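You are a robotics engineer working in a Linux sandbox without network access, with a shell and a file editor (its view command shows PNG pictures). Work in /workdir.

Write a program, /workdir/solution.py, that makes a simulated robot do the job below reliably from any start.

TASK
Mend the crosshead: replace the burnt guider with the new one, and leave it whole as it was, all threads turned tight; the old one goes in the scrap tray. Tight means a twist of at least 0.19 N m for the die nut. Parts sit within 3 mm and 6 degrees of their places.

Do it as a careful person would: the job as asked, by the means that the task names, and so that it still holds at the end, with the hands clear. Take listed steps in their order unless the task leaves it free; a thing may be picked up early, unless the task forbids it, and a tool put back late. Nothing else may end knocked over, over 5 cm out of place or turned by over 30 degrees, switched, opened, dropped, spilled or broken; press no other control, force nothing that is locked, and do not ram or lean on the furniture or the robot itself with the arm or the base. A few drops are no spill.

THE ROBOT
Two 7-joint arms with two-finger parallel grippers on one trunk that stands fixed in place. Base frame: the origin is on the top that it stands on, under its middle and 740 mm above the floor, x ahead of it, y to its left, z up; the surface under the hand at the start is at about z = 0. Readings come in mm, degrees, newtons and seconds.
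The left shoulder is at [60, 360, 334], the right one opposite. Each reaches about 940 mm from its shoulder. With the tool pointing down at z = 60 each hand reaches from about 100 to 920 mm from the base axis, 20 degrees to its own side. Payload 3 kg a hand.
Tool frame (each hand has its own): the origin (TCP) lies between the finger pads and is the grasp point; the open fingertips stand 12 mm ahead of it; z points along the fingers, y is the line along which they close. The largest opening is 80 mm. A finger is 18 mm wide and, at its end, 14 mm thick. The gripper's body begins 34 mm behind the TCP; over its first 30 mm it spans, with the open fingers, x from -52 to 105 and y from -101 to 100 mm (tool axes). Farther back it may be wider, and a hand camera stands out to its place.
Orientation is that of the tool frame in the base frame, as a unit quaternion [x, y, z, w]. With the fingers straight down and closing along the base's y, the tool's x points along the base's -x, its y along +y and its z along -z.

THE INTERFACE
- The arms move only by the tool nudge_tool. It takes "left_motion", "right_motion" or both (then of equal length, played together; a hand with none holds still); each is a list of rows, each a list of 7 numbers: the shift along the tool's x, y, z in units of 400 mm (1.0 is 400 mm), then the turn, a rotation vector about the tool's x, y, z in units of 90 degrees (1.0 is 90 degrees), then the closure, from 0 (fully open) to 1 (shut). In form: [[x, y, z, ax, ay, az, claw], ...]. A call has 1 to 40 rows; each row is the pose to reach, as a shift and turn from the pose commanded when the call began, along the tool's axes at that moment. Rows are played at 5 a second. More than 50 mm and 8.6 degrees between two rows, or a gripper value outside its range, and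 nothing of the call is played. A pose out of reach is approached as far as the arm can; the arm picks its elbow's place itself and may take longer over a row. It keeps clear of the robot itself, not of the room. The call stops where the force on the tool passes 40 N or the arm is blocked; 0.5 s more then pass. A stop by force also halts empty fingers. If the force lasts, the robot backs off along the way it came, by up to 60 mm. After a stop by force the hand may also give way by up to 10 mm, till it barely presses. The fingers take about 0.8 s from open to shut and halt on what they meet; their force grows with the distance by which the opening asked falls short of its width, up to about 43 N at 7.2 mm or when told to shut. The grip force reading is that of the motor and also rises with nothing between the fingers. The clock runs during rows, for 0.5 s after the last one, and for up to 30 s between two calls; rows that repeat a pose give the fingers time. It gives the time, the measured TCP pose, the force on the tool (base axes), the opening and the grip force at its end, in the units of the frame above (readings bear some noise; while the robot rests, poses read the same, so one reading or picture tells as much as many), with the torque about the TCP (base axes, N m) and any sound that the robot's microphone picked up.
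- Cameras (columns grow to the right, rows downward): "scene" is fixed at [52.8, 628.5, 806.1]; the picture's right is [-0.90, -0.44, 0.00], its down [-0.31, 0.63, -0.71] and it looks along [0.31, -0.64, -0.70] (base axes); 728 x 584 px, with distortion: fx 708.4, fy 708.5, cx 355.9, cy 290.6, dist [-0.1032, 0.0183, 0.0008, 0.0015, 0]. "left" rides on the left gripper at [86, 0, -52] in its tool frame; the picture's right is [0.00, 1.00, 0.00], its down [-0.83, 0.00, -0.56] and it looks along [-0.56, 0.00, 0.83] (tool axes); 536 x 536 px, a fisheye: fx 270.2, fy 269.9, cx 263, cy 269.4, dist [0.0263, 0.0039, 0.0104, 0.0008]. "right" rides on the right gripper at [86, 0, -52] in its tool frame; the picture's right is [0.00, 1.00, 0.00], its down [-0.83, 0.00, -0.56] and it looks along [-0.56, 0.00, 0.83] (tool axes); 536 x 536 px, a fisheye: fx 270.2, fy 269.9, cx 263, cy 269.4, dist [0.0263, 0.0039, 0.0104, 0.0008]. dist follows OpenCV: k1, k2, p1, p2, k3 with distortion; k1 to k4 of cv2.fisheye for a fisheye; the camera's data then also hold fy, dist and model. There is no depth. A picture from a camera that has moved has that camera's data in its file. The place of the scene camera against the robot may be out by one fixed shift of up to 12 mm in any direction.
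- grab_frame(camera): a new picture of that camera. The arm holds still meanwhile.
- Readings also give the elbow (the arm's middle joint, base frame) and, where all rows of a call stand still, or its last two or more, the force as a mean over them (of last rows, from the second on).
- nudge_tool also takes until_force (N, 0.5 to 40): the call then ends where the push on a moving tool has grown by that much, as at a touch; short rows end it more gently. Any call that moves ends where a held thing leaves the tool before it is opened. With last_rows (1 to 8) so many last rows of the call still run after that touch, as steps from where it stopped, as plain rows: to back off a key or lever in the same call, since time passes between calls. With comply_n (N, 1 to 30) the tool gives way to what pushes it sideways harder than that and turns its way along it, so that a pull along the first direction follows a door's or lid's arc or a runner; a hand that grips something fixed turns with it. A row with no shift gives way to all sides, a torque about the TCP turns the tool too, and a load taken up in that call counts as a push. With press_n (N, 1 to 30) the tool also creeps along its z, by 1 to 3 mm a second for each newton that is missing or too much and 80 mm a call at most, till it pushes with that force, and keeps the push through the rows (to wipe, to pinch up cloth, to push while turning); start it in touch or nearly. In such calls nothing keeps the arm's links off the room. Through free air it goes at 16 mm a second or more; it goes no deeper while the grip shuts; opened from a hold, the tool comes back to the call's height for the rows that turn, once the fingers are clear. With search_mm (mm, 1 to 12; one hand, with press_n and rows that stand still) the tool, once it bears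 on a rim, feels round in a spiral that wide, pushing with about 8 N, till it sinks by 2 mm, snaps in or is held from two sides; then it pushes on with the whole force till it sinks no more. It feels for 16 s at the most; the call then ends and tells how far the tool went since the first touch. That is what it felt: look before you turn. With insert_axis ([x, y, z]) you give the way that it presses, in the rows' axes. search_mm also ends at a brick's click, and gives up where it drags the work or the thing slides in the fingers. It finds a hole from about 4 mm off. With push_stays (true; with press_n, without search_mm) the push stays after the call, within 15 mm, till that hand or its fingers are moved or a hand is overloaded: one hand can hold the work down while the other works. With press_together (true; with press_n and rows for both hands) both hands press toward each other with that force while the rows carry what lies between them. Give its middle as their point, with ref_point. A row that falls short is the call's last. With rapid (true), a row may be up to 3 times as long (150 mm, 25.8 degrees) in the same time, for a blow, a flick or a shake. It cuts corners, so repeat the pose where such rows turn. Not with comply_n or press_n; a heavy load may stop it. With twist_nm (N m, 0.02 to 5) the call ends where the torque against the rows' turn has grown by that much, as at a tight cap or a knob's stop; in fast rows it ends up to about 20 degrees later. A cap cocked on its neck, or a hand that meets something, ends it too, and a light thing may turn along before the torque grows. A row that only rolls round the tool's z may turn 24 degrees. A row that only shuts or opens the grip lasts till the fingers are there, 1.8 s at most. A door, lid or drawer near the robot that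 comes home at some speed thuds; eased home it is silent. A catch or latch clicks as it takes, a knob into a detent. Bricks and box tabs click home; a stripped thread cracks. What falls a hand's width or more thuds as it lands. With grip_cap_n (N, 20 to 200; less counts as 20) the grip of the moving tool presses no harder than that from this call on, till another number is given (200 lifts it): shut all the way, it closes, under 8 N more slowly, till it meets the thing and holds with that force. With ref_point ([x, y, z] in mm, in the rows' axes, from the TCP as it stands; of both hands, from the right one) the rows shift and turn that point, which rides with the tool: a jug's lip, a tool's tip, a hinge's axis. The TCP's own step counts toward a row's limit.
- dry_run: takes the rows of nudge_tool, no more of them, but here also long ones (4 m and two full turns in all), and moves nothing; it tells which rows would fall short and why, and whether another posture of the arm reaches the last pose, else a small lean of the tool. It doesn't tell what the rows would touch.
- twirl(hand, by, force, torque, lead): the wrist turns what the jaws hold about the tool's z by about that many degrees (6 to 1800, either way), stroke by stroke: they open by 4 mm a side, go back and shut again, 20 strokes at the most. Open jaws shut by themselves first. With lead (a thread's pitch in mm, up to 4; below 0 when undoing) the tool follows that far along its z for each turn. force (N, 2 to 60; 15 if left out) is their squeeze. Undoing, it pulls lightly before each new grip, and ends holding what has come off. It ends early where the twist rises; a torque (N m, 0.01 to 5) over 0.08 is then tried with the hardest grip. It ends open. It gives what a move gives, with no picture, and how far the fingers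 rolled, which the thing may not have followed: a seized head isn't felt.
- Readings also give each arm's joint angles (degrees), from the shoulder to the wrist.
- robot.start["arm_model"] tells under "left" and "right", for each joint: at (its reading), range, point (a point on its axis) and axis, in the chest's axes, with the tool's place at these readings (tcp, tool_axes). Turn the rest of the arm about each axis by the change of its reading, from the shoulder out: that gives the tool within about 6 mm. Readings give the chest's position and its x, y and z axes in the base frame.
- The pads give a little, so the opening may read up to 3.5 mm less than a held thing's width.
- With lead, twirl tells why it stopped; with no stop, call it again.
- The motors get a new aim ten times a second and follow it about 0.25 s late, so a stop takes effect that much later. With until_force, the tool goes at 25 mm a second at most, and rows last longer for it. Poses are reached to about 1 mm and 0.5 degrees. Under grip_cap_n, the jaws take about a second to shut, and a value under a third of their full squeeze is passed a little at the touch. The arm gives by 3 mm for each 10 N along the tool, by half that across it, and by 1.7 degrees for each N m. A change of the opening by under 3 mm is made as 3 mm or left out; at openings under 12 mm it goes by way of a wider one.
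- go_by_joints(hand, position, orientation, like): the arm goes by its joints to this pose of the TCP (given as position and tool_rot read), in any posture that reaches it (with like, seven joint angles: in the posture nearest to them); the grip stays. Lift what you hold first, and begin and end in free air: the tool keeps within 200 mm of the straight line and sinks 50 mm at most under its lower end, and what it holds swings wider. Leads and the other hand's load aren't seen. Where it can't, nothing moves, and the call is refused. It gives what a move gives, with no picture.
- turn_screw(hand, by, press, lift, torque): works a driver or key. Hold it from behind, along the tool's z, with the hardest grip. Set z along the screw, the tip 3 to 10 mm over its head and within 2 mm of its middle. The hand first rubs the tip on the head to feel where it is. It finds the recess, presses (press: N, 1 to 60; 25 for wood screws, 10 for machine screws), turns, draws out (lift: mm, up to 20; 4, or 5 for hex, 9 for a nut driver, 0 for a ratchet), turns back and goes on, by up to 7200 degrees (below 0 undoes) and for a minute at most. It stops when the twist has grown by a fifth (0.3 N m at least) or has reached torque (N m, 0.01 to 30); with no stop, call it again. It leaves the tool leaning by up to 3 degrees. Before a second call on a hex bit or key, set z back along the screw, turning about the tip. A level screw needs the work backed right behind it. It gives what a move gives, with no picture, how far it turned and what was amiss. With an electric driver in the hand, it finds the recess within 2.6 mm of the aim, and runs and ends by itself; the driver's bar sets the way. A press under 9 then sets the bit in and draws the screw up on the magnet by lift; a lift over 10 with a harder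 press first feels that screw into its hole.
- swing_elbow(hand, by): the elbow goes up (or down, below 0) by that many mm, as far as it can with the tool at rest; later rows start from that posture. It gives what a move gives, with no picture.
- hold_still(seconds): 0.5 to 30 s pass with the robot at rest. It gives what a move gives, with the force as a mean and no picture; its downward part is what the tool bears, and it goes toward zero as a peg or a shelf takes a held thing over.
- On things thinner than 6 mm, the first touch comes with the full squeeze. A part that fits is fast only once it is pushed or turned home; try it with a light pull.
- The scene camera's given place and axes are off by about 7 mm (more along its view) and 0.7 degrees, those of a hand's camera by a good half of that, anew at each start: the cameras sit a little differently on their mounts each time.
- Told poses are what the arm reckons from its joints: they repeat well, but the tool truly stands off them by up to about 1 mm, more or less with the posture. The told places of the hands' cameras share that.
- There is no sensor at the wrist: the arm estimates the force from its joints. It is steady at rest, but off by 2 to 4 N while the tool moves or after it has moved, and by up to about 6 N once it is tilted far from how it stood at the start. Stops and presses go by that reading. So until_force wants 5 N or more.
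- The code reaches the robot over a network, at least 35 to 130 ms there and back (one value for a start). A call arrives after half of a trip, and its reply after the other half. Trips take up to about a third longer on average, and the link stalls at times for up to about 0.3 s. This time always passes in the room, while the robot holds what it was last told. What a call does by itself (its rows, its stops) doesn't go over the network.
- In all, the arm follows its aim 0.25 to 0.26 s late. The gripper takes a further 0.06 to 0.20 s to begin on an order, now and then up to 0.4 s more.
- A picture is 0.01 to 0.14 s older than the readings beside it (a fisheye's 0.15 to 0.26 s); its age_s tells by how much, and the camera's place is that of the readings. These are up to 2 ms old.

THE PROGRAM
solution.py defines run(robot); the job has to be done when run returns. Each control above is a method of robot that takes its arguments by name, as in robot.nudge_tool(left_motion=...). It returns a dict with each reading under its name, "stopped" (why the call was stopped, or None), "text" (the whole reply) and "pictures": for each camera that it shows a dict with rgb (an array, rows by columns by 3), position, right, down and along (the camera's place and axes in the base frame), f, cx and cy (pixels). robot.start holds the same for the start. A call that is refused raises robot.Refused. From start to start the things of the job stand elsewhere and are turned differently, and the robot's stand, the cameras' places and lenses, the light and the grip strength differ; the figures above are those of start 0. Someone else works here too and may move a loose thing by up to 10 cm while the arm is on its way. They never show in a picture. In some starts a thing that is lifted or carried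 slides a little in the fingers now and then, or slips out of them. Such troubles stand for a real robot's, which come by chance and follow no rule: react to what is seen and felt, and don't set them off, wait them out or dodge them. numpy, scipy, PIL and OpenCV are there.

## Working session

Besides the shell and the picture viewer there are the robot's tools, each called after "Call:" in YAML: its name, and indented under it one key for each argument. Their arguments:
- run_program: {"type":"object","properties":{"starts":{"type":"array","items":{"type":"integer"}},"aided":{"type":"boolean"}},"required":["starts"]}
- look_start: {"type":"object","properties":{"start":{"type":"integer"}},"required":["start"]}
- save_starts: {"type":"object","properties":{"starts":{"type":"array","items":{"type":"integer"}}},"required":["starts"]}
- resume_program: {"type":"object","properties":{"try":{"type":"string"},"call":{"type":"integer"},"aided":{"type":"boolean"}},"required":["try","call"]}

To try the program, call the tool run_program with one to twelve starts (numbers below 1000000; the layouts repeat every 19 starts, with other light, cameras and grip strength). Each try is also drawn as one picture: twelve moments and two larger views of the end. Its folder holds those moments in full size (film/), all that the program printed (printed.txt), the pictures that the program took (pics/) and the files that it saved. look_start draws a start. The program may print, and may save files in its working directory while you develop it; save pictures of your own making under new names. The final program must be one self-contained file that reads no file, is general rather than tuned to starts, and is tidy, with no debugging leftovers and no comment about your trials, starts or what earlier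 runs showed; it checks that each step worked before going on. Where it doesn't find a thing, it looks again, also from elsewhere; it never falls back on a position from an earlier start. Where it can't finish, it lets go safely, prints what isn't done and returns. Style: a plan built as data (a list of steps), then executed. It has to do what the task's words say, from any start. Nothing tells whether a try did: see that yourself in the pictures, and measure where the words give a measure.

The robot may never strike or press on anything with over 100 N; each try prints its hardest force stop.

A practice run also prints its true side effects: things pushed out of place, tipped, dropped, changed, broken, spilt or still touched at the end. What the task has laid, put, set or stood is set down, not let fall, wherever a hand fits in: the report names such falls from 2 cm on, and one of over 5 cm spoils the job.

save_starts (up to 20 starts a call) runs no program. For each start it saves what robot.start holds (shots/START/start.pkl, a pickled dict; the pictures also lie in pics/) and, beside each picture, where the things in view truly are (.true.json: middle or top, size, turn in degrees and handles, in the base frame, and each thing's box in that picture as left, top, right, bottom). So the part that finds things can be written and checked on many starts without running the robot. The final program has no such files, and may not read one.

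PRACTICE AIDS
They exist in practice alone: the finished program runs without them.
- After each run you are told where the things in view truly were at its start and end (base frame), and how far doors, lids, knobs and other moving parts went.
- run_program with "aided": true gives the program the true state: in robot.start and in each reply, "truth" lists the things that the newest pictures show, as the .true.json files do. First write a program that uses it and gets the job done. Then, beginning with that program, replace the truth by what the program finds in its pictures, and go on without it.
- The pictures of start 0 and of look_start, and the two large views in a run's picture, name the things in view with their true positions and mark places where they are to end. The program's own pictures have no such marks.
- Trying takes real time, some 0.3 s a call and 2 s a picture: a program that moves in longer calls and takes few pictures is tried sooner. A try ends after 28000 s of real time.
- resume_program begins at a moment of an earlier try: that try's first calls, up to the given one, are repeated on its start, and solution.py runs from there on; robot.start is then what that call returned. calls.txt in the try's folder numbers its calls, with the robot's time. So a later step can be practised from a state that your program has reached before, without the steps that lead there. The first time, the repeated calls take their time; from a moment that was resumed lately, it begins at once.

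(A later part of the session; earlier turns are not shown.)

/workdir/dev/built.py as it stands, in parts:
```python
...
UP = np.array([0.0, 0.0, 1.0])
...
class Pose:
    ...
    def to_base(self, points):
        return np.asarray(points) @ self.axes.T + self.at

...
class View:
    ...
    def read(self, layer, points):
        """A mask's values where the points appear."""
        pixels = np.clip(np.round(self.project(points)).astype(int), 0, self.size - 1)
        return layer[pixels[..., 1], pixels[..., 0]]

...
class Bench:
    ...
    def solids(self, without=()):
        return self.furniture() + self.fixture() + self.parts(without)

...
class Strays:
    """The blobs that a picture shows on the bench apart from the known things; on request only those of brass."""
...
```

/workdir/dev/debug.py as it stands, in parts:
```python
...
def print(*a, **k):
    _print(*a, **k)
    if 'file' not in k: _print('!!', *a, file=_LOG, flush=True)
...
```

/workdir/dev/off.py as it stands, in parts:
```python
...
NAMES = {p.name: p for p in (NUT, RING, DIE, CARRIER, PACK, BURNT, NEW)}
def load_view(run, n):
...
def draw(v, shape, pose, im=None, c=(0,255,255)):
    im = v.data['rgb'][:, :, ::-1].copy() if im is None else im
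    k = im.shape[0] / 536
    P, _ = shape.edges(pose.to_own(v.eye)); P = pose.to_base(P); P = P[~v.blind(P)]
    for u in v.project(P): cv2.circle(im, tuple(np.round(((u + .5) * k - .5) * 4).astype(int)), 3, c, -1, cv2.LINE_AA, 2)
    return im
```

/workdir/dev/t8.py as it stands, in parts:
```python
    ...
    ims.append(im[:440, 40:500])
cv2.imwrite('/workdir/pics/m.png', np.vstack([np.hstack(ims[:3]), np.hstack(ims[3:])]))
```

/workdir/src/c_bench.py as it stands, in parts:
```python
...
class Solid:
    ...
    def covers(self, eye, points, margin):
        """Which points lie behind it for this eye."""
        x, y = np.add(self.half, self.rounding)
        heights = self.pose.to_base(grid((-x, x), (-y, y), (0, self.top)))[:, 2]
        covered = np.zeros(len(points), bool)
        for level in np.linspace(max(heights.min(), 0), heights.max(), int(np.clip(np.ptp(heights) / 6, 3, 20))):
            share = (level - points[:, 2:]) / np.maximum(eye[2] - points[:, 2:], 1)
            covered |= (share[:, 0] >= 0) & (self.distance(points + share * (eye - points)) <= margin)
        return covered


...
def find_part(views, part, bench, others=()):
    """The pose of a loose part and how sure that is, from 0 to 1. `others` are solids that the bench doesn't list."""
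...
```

```bash
cd /workdir && ls runs && ls runs/013_start39 && cat runs/013_start39/log.txt | cut -c1-260 | sed -n 1,400p | grep -v "^  #.*dry" | tail -150
```

```text
002_start5
003_start5
004_start5
005_start5
006_start5
007_start16
008_start5
009_start5
010_start19
010_start20
010_start21
010_start22
010_start23
010_start25
010_start26
010_start27
010_start28
010_start29
010_start30
010_start31
011_start24
011_start32
011_start33
011_start34
011_start35
011_start36
011_start37
012_start40
013_start38
013_start39
013_start41
013_start44
013_start45
013_start47
013_start48
013_start49
013_start50
013_start53
013_start54
013_start55
014_start39
015_start39
016_start5
calls.txt
film
film.png
fit06.jpg
fit07.jpg
fit08.jpg
fit09.jpg
fit10.jpg
fit11.jpg
fit12.jpg
fit13.jpg
fit14.jpg
fit15.jpg
fit16.jpg
log.txt
pics
printed.txt
solution.py
state0.pkl
state1.pkl
state2.pkl
state3.pkl
state4.pkl
state5.pkl
state6.pkl
view01.pkl
view02.pkl
view03.pkl
view04.pkl
view05.pkl
view06.pkl
view07.pkl
view08.pkl
view09.pkl
view10.pkl
view11.pkl
view12.pkl
view13.pkl
view14.pkl
view15.pkl
view16.pkl
view17.pkl
  #40 r t75.5 n1  p[206.1, 149.6, 135.4] y-131 p-0.0 F[0.2, -0.9, -0.6] Mz-0.04 w61.8 f0.0 q7 -132.2  
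  #41 r t78.3 n10  p[205.9, 149.9, 135.9] y9 p-0.4 F[-0.1, -1.5, 0.0] Mz0.07 w61.8 f0.0 q7 71.6  
  #42 r t80.0 n1  p[205.9, 150.3, 136.0] y9 p-0.3 F[0.7, 2.3, -0.2] Mz0.02 w51.8 f39.0 q7 71.3  
  #43 r t82.6 n10  p[205.5, 149.6, 136.5] y-130 p-0.1 F[-3.8, -0.8, -1.2] Mz-0.09 w51.8 f39.1 q7 -133.1  
  #44 r t83.7 n2 {'until_force': 12} p[206.5, 149.3, 141.3] y-131 p0.0 F[-0.4, -0.3, -5.2] Mz-0.13 w51.8 f39.0 q7 -133.1  
      T die nut [207, 150, 128] y11 t0
  #45 r t84.7 n2  p[205.0, 149.7, 136.8] y-130 p0.0 F[-0.2, 0.2, -4.9] Mz-0.01 w51.8 f39.2 q7 -132.9  
      T die nut [205, 150, 123] y12 t0
  #46 r t86.3 n1  p[205.0, 149.9, 136.6] y-130 p0.1 F[-0.2, 0.1, -0.8] Mz0.08 w79.9 f0.1 q7 -132.8  
  #47 r t87.6 n3  p[205.3, 149.8, 198.2] y-130 p0.1 F[-0.7, -0.6, 0.2] Mz-0.15 w79.9 f0.1 q7 -140.1  
==== step 3 take off the die nut (after call 47, t 87.6)
>> take  die nut
    choose_grasp  die nut P([205.3 149.7  87. ] y-0 p0.0) -> G(P([205.3 149.7 137. ] y120 p0.0) o80 held P([  0.   0. -50.] y0 p-0.0))
  #49 r t91.8 n15  p[205.5, 149.7, 191.4] y120 p-0.3 F[0.2, 0.2, 0.3] Mz0.03 w79.9 f0.1 q7 -37.2  
  #50 picture 7
       fit sight_head Fit([ 0.5 -0.4] m0.74)
    sight_head   -> P([205.8 149.3   0. ] y-0 p0.0)
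  #51 r t93.0 n2  p[205.6, 149.6, 191.3] y120 p0.1 F[0.2, 0.2, -0.1] Mz-0.01 w79.9 f0.1 q7 -36.9  
  #52 r t96.0 n3 {'until_force': 8} p[205.4, 149.3, 136.8] y120 p0.1 F[0.5, -0.1, -1.0] Mz0.16 w79.9 f0.2 q7 -30.8  
  #53 r t97.7 n1 {'grip_cap_n': 200} p[205.5, 149.4, 137.0] y120 p-0.2 F[0.6, -0.5, -0.9] Mz0.06 w51.6 f39.0 q7 -30.9  
  #54 r t99.9 n9  p[205.2, 149.4, 211.8] y120 p-0.1 F[-0.4, -0.8, -0.5] Mz-0.18 w5.7 f0.1 q7 -39.2 stopped in row 9 (right hand): the held thing left the tool; the commanded pose is now the measured one 
!! Trying again: the die nut has left the fingers.
>> recover  the die nut has left the fingers
  #55 r t101.1 n1  p[205.7, 149.3, 211.9] y120 p-0.1 F[-0.5, -1.2, -0.2] Mz-0.18 w40.0 f0.1 q7 -39.3  
  #56 r t102.1 n2  p[205.0, 149.5, 220.5] y120 p-0.1 F[0.0, -1.3, -0.3] Mz0.02 w40.0 f0.1 q7 -40.1  
  #57 r t103.1 n2  p[205.5, 149.6, 204.3] y119 p-0.0 F[0.9, -0.9, 0.6] Mz0.03 w40.0 f0.0 q7 -37.4  
  #58 picture 8
       fit sight_head Fit([ 0.4 -0.1] m0.69)
    sight_head   -> P([205.7 149.6   0. ] y-0 p0.0)
       fit height_on_head Fit([-0.2  0.1 -0.3] m0.76)
       fit height_on_head Fit([-0.2  0.1 -0.3] m0.76)
       fit height_on_head Fit([-0.2  0.1  5.3] m0.47)
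    height_on_head  die nut  -> -0.26
>> take  die nut
    choose_grasp  die nut P([205.3 149.7  87. ] y-0 p0.0) -> G(P([205.3 149.7 137. ] y120 p0.0) o80 held P([  0.   0. -50.] y0 p-0.0))
  #60 r t104.8 n2  p[205.2, 149.7, 190.9] y120 p-0.1 F[0.1, 0.2, 1.0] Mz0.18 w79.9 f0.1 q7 -36.9  
  #61 picture 9
       fit sight_head Fit([ 0.6 -0.2] m0.77)
    sight_head   -> P([205.9 149.5   0. ] y-0 p0.0)
  #62 r t106.0 n2  p[206.5, 149.8, 191.0] y120 p-0.1 F[0.2, -0.2, 0.8] Mz0.23 w79.9 f0.1 q7 -37.0  
  #63 r t109.0 n3 {'until_force': 8} p[205.5, 149.2, 137.3] y120 p-0.1 F[-0.6, -1.2, 0.3] Mz0.14 w79.9 f0.0 q7 -30.9  
  #64 r t110.7 n1 {'grip_cap_n': 200} p[205.9, 149.2, 137.3] y120 p0.2 F[2.1, -0.9, 0.0] Mz0.09 w51.8 f39.3 q7 -30.8  
  #65 r t112.4 n8  p[206.3, 148.5, 164.9] y120 p-0.0 F[0.5, -0.8, -0.5] Mz-0.15 w51.3 f38.5 q7 -33.9 stopped in row 6 (right hand): the force on the tool passed its limit at 40 N (the readings are from after the stop); the commande 
!! Trying again: the arm was stopped: stopped in row 6 (right hand): the force on the tool passed its limit at 40 N (the readings are from after the stop); the commanded pose is now the measured one.
>> recover  the arm was stopped: stopped in row 6 (right hand): the force on the tool passed its limit at 40 N (the readings are from after the stop); the commanded pose is now the measured one
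>> take  die nut
    placing  [220. 300.   0.] -> None
    placing  [280. 320.   0.] -> P([280. 320.  50.] y90 p0.0)
  #67 r t113.6 n13  p[207.1, 147.3, 168.8] y120 p0.1 F[-0.3, -1.3, -0.2] Mz-0.19 w51.3 f38.4 q7 -34.6 stopped in row 2 (right hand): the force on the tool passed its limit at 45 N (the readings are from after the stop); the commande 
!! Trying again: the arm was stopped: stopped in row 2 (right hand): the force on the tool passed its limit at 45 N (the readings are from after the stop); the commanded pose is now the measured one.
>> recover  the arm was stopped: stopped in row 2 (right hand): the force on the tool passed its limit at 45 N (the readings are from after the stop); the commanded pose is now the measured one
>> take  die nut
    placing  [220. 300.   0.] -> None
    placing  [280. 320.   0.] -> P([280. 320.  50.] y90 p0.0)
  #69 r t115.1 n13  p[207.6, 147.5, 172.7] y120 p0.2 F[0.4, -1.6, -0.8] Mz-0.03 w0.0 f19.7 q7 -32.7 stopped in row 2 (right hand): the force on the tool passed its limit at 40 N (the readings are from after the stop); the commande 
!! Trying again: the die nut has left the fingers.
>> recover  the die nut has left the fingers
  #70 r t116.3 n1  p[207.6, 147.5, 172.6] y120 p0.2 F[0.1, -1.4, -0.7] Mz-0.02 w40.0 f0.1 q7 -32.7  
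  #71 r t117.5 n3  p[207.5, 146.9, 219.6] y120 p0.2 F[-0.8, -1.2, -0.8] Mz-0.03 w40.0 f0.1 q7 -38.8  
  #72 r t118.5 n2  p[205.4, 149.9, 205.4] y119 p-0.0 F[-0.4, -0.5, -0.8] Mz0.19 w40.0 f0.1 q7 -36.3  
  #73 picture 10
       fit sight_head Fit([ 0.4 -0.2] m0.65)
    sight_head   -> P([205.7 149.5   0. ] y-0 p0.0)
       fit height_on_head Fit([-0.2  0.1 -0.5] m0.77)
       fit height_on_head Fit([-0.2  0.1 -0.5] m0.76)
       fit height_on_head Fit([-0.2  0.1  6.5] m0.49)
    height_on_head  die nut  -> -0.47
>> take  die nut
    choose_grasp  die nut P([205.3 149.7  87. ] y-0 p0.0) -> G(P([205.3 149.7 137. ] y120 p0.0) o80 held P([  0.   0. -50.] y0 p-0.0))
  #75 r t120.3 n2  p[205.2, 150.1, 191.1] y120 p0.2 F[0.7, -0.2, -0.2] Mz0.04 w79.9 f0.0 q7 -34.4  
  #76 picture 11
       fit sight_head Fit([ 0.4 -0.1] m0.78)
    sight_head   -> P([205.7 149.6   0. ] y-0 p0.0)
  #77 r t121.5 n2  p[205.7, 149.7, 190.9] y120 p-0.2 F[0.5, -0.6, -0.1] Mz0.1 w79.9 f0.0 q7 -35.3  
  #78 r t124.5 n3 {'until_force': 8} p[206.0, 149.6, 136.7] y120 p-0.2 F[-0.5, -0.9, 0.8] Mz0.05 w79.9 f0.1 q7 -28.9  
  #79 r t126.2 n1 {'grip_cap_n': 200} p[206.0, 149.3, 136.7] y120 p0.0 F[-0.6, -0.8, 0.1] Mz0.01 w51.8 f38.7 q7 -28.5  
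  #80 r t128.6 n9  p[205.7, 149.6, 212.1] y120 p-0.0 F[0.0, -1.2, -3.9] Mz-0.19 w51.8 f39.1 q7 -37.8  
      T die nut [205, 150, 198] y7 t0
    placing  [220. 300.   0.] -> None
    placing  [280. 320.   0.] -> P([280. 320.  50.] y90 p0.0)
  #82 r t131.2 n9  p[280.9, 319.5, 135.3] y90 p0.2 F[-0.2, -1.1, -3.2] Mz-0.19 w51.8 f38.7 q7 -2.3  
      T die nut [280, 320, 121] y-22 t0
  #83 picture 12
       fit sight_load Fit([ 0.4  0.1  0.8 -0.9] m0.74)
    sight_load   -> None
    is_bare   [280. 320.   0.] -> True
  #84 r t132.8 n4  p[279.3, 319.6, 74.4] y90 p0.7 F[0.1, 0.3, -4.0] Mz-0.04 w51.8 f38.4 q7 -0.8  
      T die nut [279, 320, 60] y-23 t1
  #85 r t134.8 n2 {'until_force': 6} p[280.3, 319.4, 50.3] y90 p0.8 F[0.7, -2.3, -2.1] Mz0.08 w51.8 f39.6 q7 -1.2 stopped in row 2 (right hand): the force on the tool changed by as much as was asked; the commanded pose now lies on the row's lin 
      T die nut [280, 320, 36] y-22 t1
  #86 r t135.8 n1  p[280.3, 319.5, 50.5] y90 p0.8 F[0.9, -1.6, 0.8] Mz0.07 w65.9 f0.0 q7 -1.2  
  #87 r t137.1 n3  p[279.7, 319.4, 98.1] y90 p0.8 F[-0.2, -1.3, 0.2] Mz-0.19 w65.9 f0.0 q7 -2.0  
==== step 4 take off the carrier with the die and the ring (after call 87, t 137.1)
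>> take  die pack
    choose_grasp  die pack P([205.3 149.7  85. ] y-0 p0.0) -> G(P([205.3 149.7 115.5] y120 p0.0) o66 held P([  0.    0.  -30.5] y0 p-0.0))
  #89 r t140.1 n9  p[205.4, 149.7, 178.2] y120 p0.1 F[0.1, -0.8, 0.4] Mz0.05 w65.9 f0.0 q7 -30.1  
  #90 picture 13
      T die carrier [205, 150, 103] y-90 t0
       fit sight_head Fit([ 0.  -0.3] m0.75)
    sight_head   -> P([205.3 149.4   0. ] y-0 p0.0)
  #91 r t141.2 n2  p[205.4, 149.8, 178.1] y120 p0.1 F[0.1, -0.8, 0.4] Mz0.04 w65.9 f0.1 q7 -30.1  
  #92 r t144.6 n3 {'until_force': 8} p[205.1, 149.7, 115.9] y120 p0.1 F[0.1, -0.3, 0.4] Mz0.19 w65.9 f0.0 q7 -23.0  
  #93 r t146.3 n1 {'grip_cap_n': 200} p[205.3, 149.9, 116.0] y120 p0.1 F[0.5, -0.9, 3.0] Mz0.16 w37.8 f39.1 q7 -23.6  
  #94 r t148.3 n7  p[205.0, 149.3, 169.4] y120 p0.1 F[0.4, -1.3, -4.1] Mz-0.1 w37.8 f38.9 q7 -29.7  
      T die carrier [204, 150, 157] y-90 t0; crosshead die [204, 150, 184] y-90 t0; pressure ring [205, 150, 192] y-90 t0
    placing  [ 400. -240.    0.] -> P([ 400.  -240.    30.5] y60 p0.0)
  #96 r t151.9 n14  p[398.4, -241.1, 114.1] y60 p-0.1 F[-0.6, -1.3, -2.9] Mz-0.02 w37.8 f39.2 q7 -46.6  
      T die carrier [398, -241, 101] y-150 t0; crosshead die [398, -241, 128] y-150 t0; pressure ring [398, -241, 137] y-150 t0
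  #97 picture 14
      T burnt guider [205, 150, 99] y-90 t0
       fit sight_load Fit([ 1.2 -0.1  0.   0.4] m0.65)
    sight_load   -> None
    is_bare   [ 400. -240.    0.] -> True
  #98 r t153.5 n4  p[398.9, -240.6, 56.3] y60 p-0.3 F[0.4, 0.3, -3.0] Mz0.15 w37.8 f39.5 q7 -18.7  
      T die carrier [399, -240, 43] y-150 t0; crosshead die [399, -240, 70] y-150 t0; pressure ring [399, -241, 79] y-150 t0
  #99 r t155.5 n2 {'until_force': 6} p[399.8, -241.3, 30.5] y60 p-0.5 F[-0.2, -1.0, -3.3] Mz0.06 w37.8 f38.5 q7 -9.3 stopped in row 2 (right hand): the force on the tool changed by as much as was asked; the commanded pose now lies on the row's lin 
      T die carrier [399, -241, 18] y-150 t0; crosshead die [400, -241, 45] y-150 t0; pressure ring [400, -241, 54] y-150 t0
  #100 r t156.6 n1  p[399.9, -241.4, 30.6] y60 p-0.5 F[-0.3, -0.9, 0.2] Mz0.06 w51.6 f0.0 q7 -9.3  
  #101 r t158.0 n4  p[399.5, -241.2, 98.0] y60 p-0.5 F[-0.5, -0.9, -0.7] Mz-0.16 w51.6 f0.1 q7 -41.5  
==== step 5 put the burnt guider in the scrap tray (after call 101, t 158.0)
>> take  burnt guider
    choose_grasp  burnt guider P([205.3 149.7  74. ] y-0 p0.0) -> G(P([205.3 149.7 104. ] y120 p0.0) o46 held P([  0.   0. -30.] y0 p-0.0))
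  #103 r t162.2 n15  p[206.4, 150.7, 155.0] y120 p0.3 F[-0.3, -0.8, -0.5] Mz-0.06 w45.6 f0.0 q7 -23.8  
  #104 picture 15
       fit sight_head Fit([1.  0.3] m0.70)
    sight_head   -> P([206.3 150.    0. ] y-0 p0.0)
  #105 r t163.4 n2  p[206.0, 149.9, 155.2] y120 p0.1 F[-0.3, -0.6, -0.6] Mz0.03 w45.6 f0.2 q7 -23.8  
  #106 r t166.3 n3 {'until_force': 8} p[206.1, 149.6, 103.7] y120 p0.1 F[-0.8, -1.6, -0.3] Mz0.14 w45.6 f0.0 q7 -18.6  
  #107 r t168.0 n1 {'grip_cap_n': 200} p[206.1, 149.8, 103.8] y120 p-0.1 F[-0.6, -1.5, -0.1] Mz0.07 w17.0 f38.8 q7 -19.6  
  #108 r t169.8 n6  p[205.9, 149.6, 135.2] y120 p-0.3 F[0.0, -1.5, -0.2] Mz-0.07 w17.0 f39.0 q7 -22.3  
      T burnt guider [205, 150, 130] y-90 t1
    placing  [ 286.2 -113.5    4. ] -> P([ 286.2 -113.5   34. ] y30 p0.0)
  #110 r t173.2 n13  p[284.7, -114.4, 145.5] y30 p0.1 F[-0.1, -0.3, -0.2] Mz-0.04 w17.0 f39.0 q7 -5.3  
      T burnt guider [285, -114, 140] y179 t0
  #111 picture 16
       fit sight_load Fit([ 0.4 -0.   0.6 -2. ] m0.85)
    sight_load   -> None
    find_slab   red  -> P([ 283.7 -112.6    0. ] y-93 p0.0) 0.71
  #112 r t175.5 n5  p[284.1, -112.1, 58.3] y30 p-0.1 F[-0.2, -0.3, -0.9] Mz0.21 w17.0 f38.9 q7 49.8  
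      T burnt guider [284, -112, 53] y179 t0
  #113 r t177.5 n2 {'until_force': 6} p[284.0, -112.2, 33.9] y30 p-0.1 F[0.3, -2.0, 2.8] Mz0.04 w17.0 f39.0 q7 62.8 stopped in row 2 (right hand): the force on the tool changed by as much as was asked; the commanded pose now lies on the row's lin 
      T burnt guider [284, -112, 29] y179 t1
  #114 r t178.5 n1  p[284.0, -112.2, 33.9] y30 p-0.1 F[0.4, -1.3, 0.4] Mz0.03 w32.1 f0.1 q7 62.8  
  #115 r t180.2 n4  p[283.7, -112.4, 97.9] y30 p-0.4 F[-0.3, -0.9, 0.5] Mz-0.22 w32.1 f0.1 q7 0.8  
  #116 picture 17
    find_part  burnt guider   -> P([ 283.7 -112.6    4. ] y30 p0.0) 0.87
==== step 6 fit the new guider (after call 116, t 180.2)
>> take  new guider
!! Stopped: the new guider cannot be gripped where it is. Not done: fit the new guider; fit the carrier with the die and the ring; put on the die nut; tighten the die nut; withdraw.
!! cpu 13 calls 116 pics 17
```

View /workdir/start0/pics/000_scene.png

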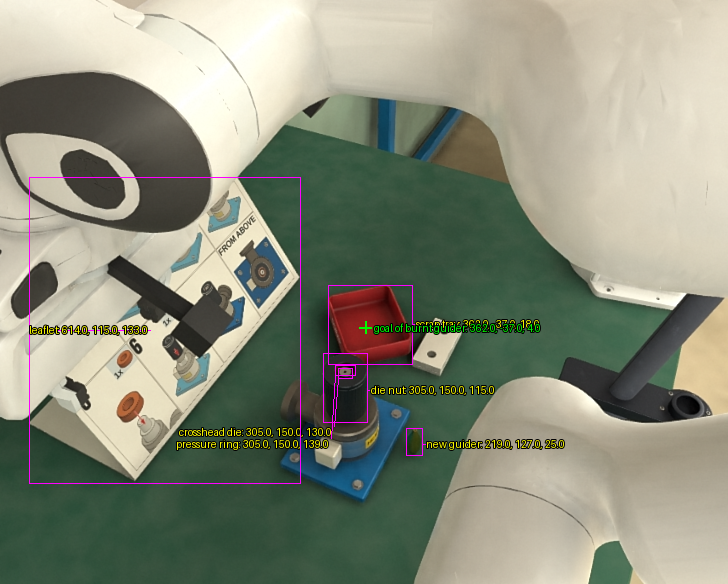

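```bash
cd /workdir && for r in 012_start40 013_start41 013_start44 013_start55; do echo == $r; sed -n '/==== step 9/,$p' runs/$r/log.txt | grep -E "twist|n2  p|n1  p.*w5[12]|T die nut" | sed -E 's/p\[[^]]*\]//; s/F\[[^]]*\]//' | cut -c1-130 | tail -12; done; for r in 014_start39 015_start39; do echo == $r; cat runs/$r/printed.txt | cut -c1-200 | head -50; done
```

```text
== 012_start40
  #157 r t257.7 n1   y-136 p0.2  Mz-0.05 w51.8 f22.1 q7 -124.9  
  #158 r t260.3 n10 {'twist_nm': 0.35}  y4 p-0.1  Mz0.01 w51.8 f22.1 q7 74.0  
  #161 r t266.5 n1   y-136 p0.1  Mz-0.01 w51.8 f22.0 q7 -126.3  
  #162 r t269.1 n10 {'twist_nm': 0.35}  y4 p0.0  Mz-0.11 w51.8 f22.1 q7 72.9  
  #165 r t275.0 n1   y-136 p-0.1  Mz-0.06 w51.8 f22.0 q7 -127.1  
  #166 r t277.8 n10 {'twist_nm': 0.35}  y4 p0.1  Mz0.07 w51.8 f22.1 q7 72.3  
  #169 r t283.5 n1   y-136 p-0.0  Mz-0.1 w51.8 f22.5 q7 -127.6  
  #170 r t286.1 n10 {'twist_nm': 0.35}  y4 p0.1  Mz0.09 w51.8 f22.3 q7 72.3  
      T die nut [255, 150, 115] y118 t0
  #173 r t292.1 n1   y-136 p0.1  Mz-0.03 w51.8 f22.2 q7 -128.2  
  #174 r t297.7 n28 {'twist_nm': 0.3}  y110 p0.1  Mz-0.35 w51.8 f21.7 q7 -25.9 stopped in row 15 (right hand): the torque grew by 
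  #175 r t298.6 n2   y110 p0.1  Mz0.37 w51.8 f21.5 q7 -25.5  
== 013_start41
  #157 r t271.6 n10 {'twist_nm': 0.35}  y-0 p-0.3  Mz-0.06 w51.7 f21.1 q7 70.4  
  #160 r t277.4 n1   y-140 p0.2  Mz-0.06 w51.7 f21.6 q7 -142.2  
  #161 r t280.0 n10 {'twist_nm': 0.35}  y-0 p-0.3  Mz0.04 w51.7 f21.1 q7 70.3  
  #164 r t285.7 n1   y-140 p0.2  Mz0.14 w52.0 f21.0 q7 -140.7  
  #165 r t288.2 n10 {'twist_nm': 0.35}  y-0 p-0.2  Mz-0.03 w52.0 f21.8 q7 70.5  
  #168 r t294.1 n1   y-140 p0.2  Mz0.04 w52.0 f21.8 q7 -141.8  
  #169 r t296.7 n10 {'twist_nm': 0.35}  y-1 p-0.3  Mz0.01 w52.0 f21.4 q7 70.8  
      T die nut [255, 50, 115] y128 t0
  #172 r t302.7 n1   y-140 p0.1  Mz-0.04 w52.0 f21.2 q7 -140.4  
  #173 r t306.4 n28 {'twist_nm': 0.3}  y110 p0.0  Mz-0.3 w52.0 f21.6 q7 -36.6 stopped in row 15 (right hand): the torque grew by t
  #174 r t307.3 n2   y110 p0.0  Mz0.26 w52.0 f21.3 q7 -36.3  
  #175 r t308.3 n2   y108 p-0.1  Mz0.34 w52.0 f21.9 q7 -35.1  
== 013_start44
  #151 r t271.6 n10 {'twist_nm': 0.35}  y2 p-0.3  Mz0.11 w51.8 f21.5 q7 76.3  
  #154 r t277.2 n1   y-138 p0.5  Mz0.08 w51.8 f21.6 q7 -120.3  
  #155 r t279.8 n10 {'twist_nm': 0.35}  y2 p-0.3  Mz0.04 w51.8 f21.5 q7 76.5  
  #158 r t285.6 n1   y-138 p0.3  Mz-0.01 w51.8 f21.8 q7 -120.2  
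  #159 r t288.4 n10 {'twist_nm': 0.35}  y2 p-0.5  Mz0.06 w51.8 f21.7 q7 76.3  
  #162 r t294.1 n1   y-138 p0.3  Mz-0.05 w51.8 f21.1 q7 -119.6  
  #163 r t296.7 n10 {'twist_nm': 0.35}  y2 p-0.5  Mz0.08 w51.8 f21.5 q7 76.6  
  #166 r t302.3 n1   y-138 p0.3  Mz-0.06 w51.8 f21.3 q7 -120.0  
  #167 r t307.7 n28 {'twist_nm': 0.3}  y101 p0.0  Mz-0.13 w51.8 f21.3 q7 -13.5 stopped in row 16 (right hand): the torque grew by 
  #168 r t308.7 n2   y100 p0.0  Mz0.29 w51.8 f21.8 q7 -13.0  
  #169 r t309.7 n2   y99 p-0.1  Mz0.3 w51.8 f21.8 q7 -11.6  
  #170 r t310.7 n2   y97 p0.0  Mz0.34 w51.8 f21.7 q7 -10.2  
== 013_start55
  #153 r t244.3 n1   y-134 p-0.2  Mz-0.05 w51.7 f27.9 q7 -125.1  
  #154 r t246.9 n10 {'twist_nm': 0.35}  y6 p0.2  Mz-0.03 w51.7 f28.1 q7 75.4  
  #157 r t252.0 n1   y-134 p-0.1  Mz-0.12 w51.9 f27.6 q7 -125.1  
  #158 r t255.3 n10 {'twist_nm': 0.35}  y6 p0.1  Mz0.07 w51.9 f27.7 q7 74.0  
  #161 r t260.7 n1   y-134 p-0.2  Mz0.24 w51.7 f28.2 q7 -125.5  
  #162 r t263.3 n10 {'twist_nm': 0.35}  y6 p0.1  Mz0.02 w51.7 f28.1 q7 73.7  
      T die nut [255, 200, 115] y130 t0
  #165 r t268.9 n1   y-134 p-0.1  Mz-0.02 w51.7 f28.3 q7 -125.3  
  #166 r t272.6 n28 {'twist_nm': 0.3}  y110 p-0.2  Mz-0.4 w51.7 f27.9 q7 -20.3 stopped in row 16 (right hand): the torque grew by 
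  #167 r t273.6 n2   y110 p-0.2  Mz0.09 w51.7 f27.9 q7 -20.2  
  #168 r t274.6 n2   y108 p-0.1  Mz0.21 w51.7 f27.9 q7 -18.8  
  #169 r t275.5 n2   y107 p-0.2  Mz0.35 w51.7 f27.9 q7 -18.0  
== 014_start39
go t 111.8 p [205.8, 149.4, 153.3] e [  0.1   0.1 119.9] F [0.0, -0.8, 0.5] M [-0.06, -0.19, -0.13] w 53.2 0.1 q7 -32.6 
   T d die [205, 150, 130] y-90 t0;  ring [205, 150, 139] y-90 t0; e nut [205, 150, 123] y8 t0
go t 113.0 p [205.8, 149.4, 153.8] e [  0.2   0.1 119.9] F [1.1, 0.1, -4.3] M [-0.05, -0.12, 0.09] w 51.6 39.0 q7 -32.7 stopped in row 2 (right hand): the force on the tool changed by as much as 
   T d die [205, 150, 130] y-90 t0;  ring [205, 150, 139] y-90 t0; e nut [205, 150, 123] y9 t0
go t 114.2 p [205.8, 149.3, 153.6] e [ -0.2   0.1 119.9] F [1.0, -0.6, -5.6] M [-0.03, -0.17, 0.18] w 51.6 39.2 q7 -32.3 stopped in row 2 (right hand): the force on the tool changed by as much as 
   T d die [205, 150, 130] y-90 t0;  ring [205, 150, 139] y-90 t0; e nut [205, 150, 123] y9 t0
go t 115.6 p [206.0, 149.1, 153.9] e [  0.3   0.  119.9] F [0.1, -0.2, -4.2] M [-0.14, -0.11, 0.13] w 51.6 38.6 q7 -32.8 stopped in row 2 (right hand): the force on the tool changed by as much as 
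   T d die [205, 150, 130] y-90 t0;  ring [205, 150, 139] y-90 t0; e nut [205, 150, 123] y9 t0
go t 116.9 p [206.0, 149.0, 153.8] e [  0.    0.2 119.9] F [0.4, 0.3, -5.6] M [0.04, -0.04, 0.13] w 51.6 38.9 q7 -32.5 stopped in row 2 (right hand): the force on the tool changed by as much as 
   T d die [205, 150, 130] y-90 t0;  ring [205, 150, 139] y-90 t0; e nut [205, 150, 123] y9 t0
== 015_start39
   T e nut [205, 150, 123] y12 t0
go t 98.5 p [205.3, 149.2, 139.6] e [ -0.   -0.2 119.9] F [0.1, -0.9, -4.8] M [-0.07, -0.02, -0.1] w 51.6 39.5 q7 -31.2 
   T e nut [205, 149, 125] y12 t0
go t 99.3 p [206.6, 148.9, 143.4] e [ -0.   -0.2 119.9] F [0.3, -1.1, -5.0] M [-0.17, -0.06, -0.16] w 51.6 39.1 q7 -31.7 
   T e nut [206, 149, 129] y12 t0
go t 100.1 p [206.1, 148.7, 149.5] e [ -0.   -0.2 119.9] F [-0.6, -0.9, -4.6] M [-0.11, -0.02, -0.26] w 51.6 39.7 q7 -32.4 
   T e nut [205, 149, 135] y12 t0
go t 100.9 p [206.6, 148.5, 153.4] e [ -0.   -0.2 119.9] F [0.3, -1.4, -4.8] M [0.04, -0.01, -0.19] w 51.6 38.8 q7 -32.8 
   T e nut [206, 149, 139] y12 t0
go t 101.7 p [206.2, 148.5, 157.1] e [ -0.   -0.2 119.9] F [-0.1, -1.4, -4.1] M [-0.09, 0.02, -0.07] w 51.6 39.2 q7 -33.3 
   T e nut [205, 149, 143] y12 t0
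go t 102.8 p [205.7, 148.9, 166.9] e [ -0.   -0.2 119.9] F [0.4, -1.2, -4.4] M [0.02, 0.05, -0.1] w 51.6 39.1 q7 -34.3 
   T e nut [205, 149, 152] y12 t0
go t 103.8 p [205.9, 148.6, 177.1] e [  0.   -0.3 119.8] F [0.1, -1.5, -5.1] M [0.07, 0.03, -0.06] w 51.6 39.4 q7 -35.5 
   T e nut [205, 149, 163] y12 t0
go t 104.8 p [205.8, 149.5, 188.1] e [ -0.1  -0.3 119.9] F [0.1, -0.1, 0.3] M [-0.24, -0.12, -0.12] w 54.0 0.0 q7 -36.7 
   T e nut [205, 150, 123] y7 t0
go t 105.4 p [205.6, 148.7, 187.5] e [ -0.1  -0.3 120. ] F [0.0, -0.4, 0.6] M [-0.03, -0.18, 0.07] w 0.0 30.3 q7 -36.8 stopped in row 1 (right hand): the held thing left the tool; the commanded 
   T e nut [205, 150, 123] y7 t0
```

```bash
cd /workdir && python - <<'E'
import re
p='src/c_bench.py'; s=open(p).read()
s=s.replace("""        for level in np.linspace(max(heights.min(), 0), heights.max(), int(np.clip(np.ptp(heights) / 6, 3, 20))):
            share = (level - points[:, 2:]) / np.maximum(eye[2] - points[:, 2:], 1)
""","""        low, high = max(heights.min(), 0), min(heights.max(), eye[2])
        for level in np.linspace(low, high, int(np.clip((high - low) / 6, 3, 20))):
            share = np.minimum((level - points[:, 2:]) / np.maximum(eye[2] - points[:, 2:], 1), 1)
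""")
open(p,'w').write(s)
E
cat > dev/t9.py <<'E'
# finder over all saved views in which a loose part is expected
from off import *
TN = {'die nut': 'die nut', 'die pack': 'die carrier', 'new guider': 'new guider', 'burnt guider': 'burnt guider'}
for run in sorted(os.listdir('/workdir/runs')):
    if not any(run.startswith(a) for a in sys.argv[1:]): continue
    L = open(f'/workdir/runs/{run}/log.txt').read().split('\n'); n = 0; out = []
    for l in L:
        if 'picture ' in l and l.strip().startswith('#'): n = int(l.split()[-1])
        if l.strip().startswith('find_part') and n > 5:
            name = [k for k in TN if k in l][0]
            v, b, T = load_view(run, n); part = NAMES[name]
            p, sc = find_part([v], part, b, v.load)
            t = T[TN[name]]; h = {'die pack': 18}.get(name, part.shape.height / 2)
            out.append(f"{n} {name.split()[0 if 'guider' in name else 1]} {sc:.2f} {(p.to_base(UP*h) - t['centre'])[:2].round(0) if p else None} p{p and p.pitch}/{t['tilt']}")
    print(run, ' | '.join(out))
E
cd dev && python t9.py 012 013
```

```text
012_start40 13 burnt 0.80 [-1.  1.] p0/0 | 14 new 0.66 [0. 2.] p0/0 | 17 pack 0.75 [-0.  0.] p0/0 | 20 nut 0.74 [-0.  0.] p0/0
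013_start38 13 burnt 0.87 [-1. -1.] p0/0 | 14 new 0.57 [-1. -1.] p0/0
013_start39 17 burnt 0.86 [1. 0.] p0/0
013_start41 13 burnt 0.90 [-2.  0.] p0/0 | 14 new 0.73 [-0.  0.] p0/0 | 17 pack 0.74 [-1.  0.] p0/0 | 21 nut 0.83 [-1.  0.] p0/0
013_start44 13 burnt 0.89 [-1.  0.] p0/0 | 14 new 0.75 [ 0. -1.] p0/0 | 17 pack 0.75 [-1.  0.] p0/0 | 20 nut 0.81 [-1.  0.] p0/0
013_start45 13 burnt 0.89 [1. 1.] p0/0 | 14 new 0.69 [1. 1.] p0/0
013_start47 13 burnt 0.49 [71. 17.] p90/0 | 14 new 0.69 [1. 0.] p0/0
013_start48 13 burnt 0.89 [-0.  1.] p0/0 | 14 new 0.74 [0. 1.] p0/0 | 17 pack 0.75 [-0.  0.] p0/0 | 20 nut 0.78 [-0.  0.] p0/0 | 22 nut 0.84 [-0.  1.] p0/0 | 23 nut 0.39 [18. -1.] p90/0
013_start49 13 burnt 0.47 [57. -3.] p90/0 | 14 new 0.83 [ 1. -0.] p90/90
013_start50 13 burnt 0.91 [-0.  1.] p0/0 | 14 new 0.74 [-0.  1.] p0/0 | 16 new 0.00 None pNone/0 | 17 new 0.76 [0. 1.] p0/0 | 19 new 0.00 None pNone/0 | 20 new 0.72 [-0.  1.] p0/0 | 22 new 0.00 None pNone/0 | 23 new 0.70 [0. 1.] p0/0 | 25 new 0.00 None pNone/0 | 26 new 0.71 [-0.  1.] p0/0 | 28 new 0.00 None pNone/0 | 29 new 0.71 [-0.  1.] p0/0 | 31 new 0.00 None pNone/0 | 32 new 0.72 [-0.  1.] p0/0 | 34 new 0.00 None pNone/0 | 35 new 0.74 [-1.  1.] p0/0 | 37 new 0.00 None pNone/0 | 38 new 0.73 [-1.  1.] p0/0 | 40 new 0.00 None pNone/0 | 41 new 0.68 [-1.  0.] p0/0 | 43 new 0.00 None pNone/0 | 44 new 0.72 [-0.  1.] p0/0 | 46 new 0.00 None pNone/0 | 47 new 0.71 [-0.  1.] p0/0 | 49 new 0.00 None pNone/0 | 50 new 0.72 [-1.  1.] p0/0 | 52 new 0.00 None pNone/0 | 53 new 0.72 [-0.  1.] p0/0 | 55 new 0.00 None pNone/0 | 56 new 0.69 [-0.  1.] p0/0 | 58 new 0.00 None pNone/0 | 59 new 0.74 [-0.  1.] p0/0 | 61 new 0.00 None pNone/0 | 62 new 0.71 [-0.  1.] p0/0 | 64 new 0.00 None pNone/0 | 65 new 0.70 [-0.  1.] p0/0 | 67 new 0.00 None pNone/0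 | 68 new 0.69 [-0.  1.] p0/0 | 70 new 0.00 None pNone/0 | 71 new 0.71 [-0.  1.] p0/0 | 73 new 0.00 None pNone/0 | 74 new 0.71 [-0.  1.] p0/0 | 76 new 0.00 None pNone/0 | 77 new 0.71 [-0.  1.] p0/0 | 79 new 0.00 None pNone/0 | 80 new 0.71 [-1.  0.] p0/0 | 82 new 0.00 None pNone/0 | 83 new 0.71 [-0.  1.] p0/0 | 85 new 0.00 None pNone/0 | 86 new 0.72 [-0.  1.] p0/0 | 88 new 0.00 None pNone/0 | 89 new 0.70 [-0.  1.] p0/0 | 91 new 0.00 None pNone/0 | 92 new 0.70 [-0.  1.] p0/0 | 94 new 0.00 None pNone/0 | 95 new 0.72 [-0.  1.] p0/0 | 97 new 0.00 None pNone/0 | 98 new 0.70 [-1.  0.] p0/0 | 100 new 0.00 None pNone/0 | 101 new 0.74 [-0.  1.] p0/0
013_start53 13 burnt 0.87 [-0.  0.] p0/0 | 14 new 0.74 [0. 1.] p0/0
013_start54 13 burnt 0.88 [-0.  0.] p0/0
013_start55 13 burnt 0.88 [-1.  1.] p0/0 | 14 new 0.66 [-1.  0.] p0/0 | 17 pack 0.72 [-1.  0.] p0/0 | 20 nut 0.78 [-1.  0.] p0/0
```

```bash
cd /workdir/dev && cat > t10.py <<'E'
# usage: t10.py run:n:part ...   shows picture with strays + fit
from off import *
ims = []
for a in sys.argv[1:]:
    run, n, name = a.split(':'); run = glob.glob(f'/workdir/runs/{run}')[0].split('/')[-1]
    part = [p for k, p in NAMES.items() if name in k][0]
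    v, b, T = load_view(run, int(n))
    st = Strays(v, b.solids(without=[part]) + v.load, part.brass)
    im = v.data['rgb'][:, :, ::-1].copy(); m = im.copy(); m[st.labels > 0] = (255, 0, 255)
    p, sc = find_part([v], part, b, v.load)
    if p: draw(v, part.shape, p, im)
    cv2.putText(im, f'{a} {sc:.2f}', (3, 14), 0, .5, (0, 255, 255))
    ims.append(np.vstack([im[:420], m[:420]]))
cv2.imwrite('/workdir/pics/m.png', np.hstack(ims))
E
python t10.py 013_start47:13:burnt 013_start48:23:nut 013_start49:13:burnt
```

```text
(no output)
```

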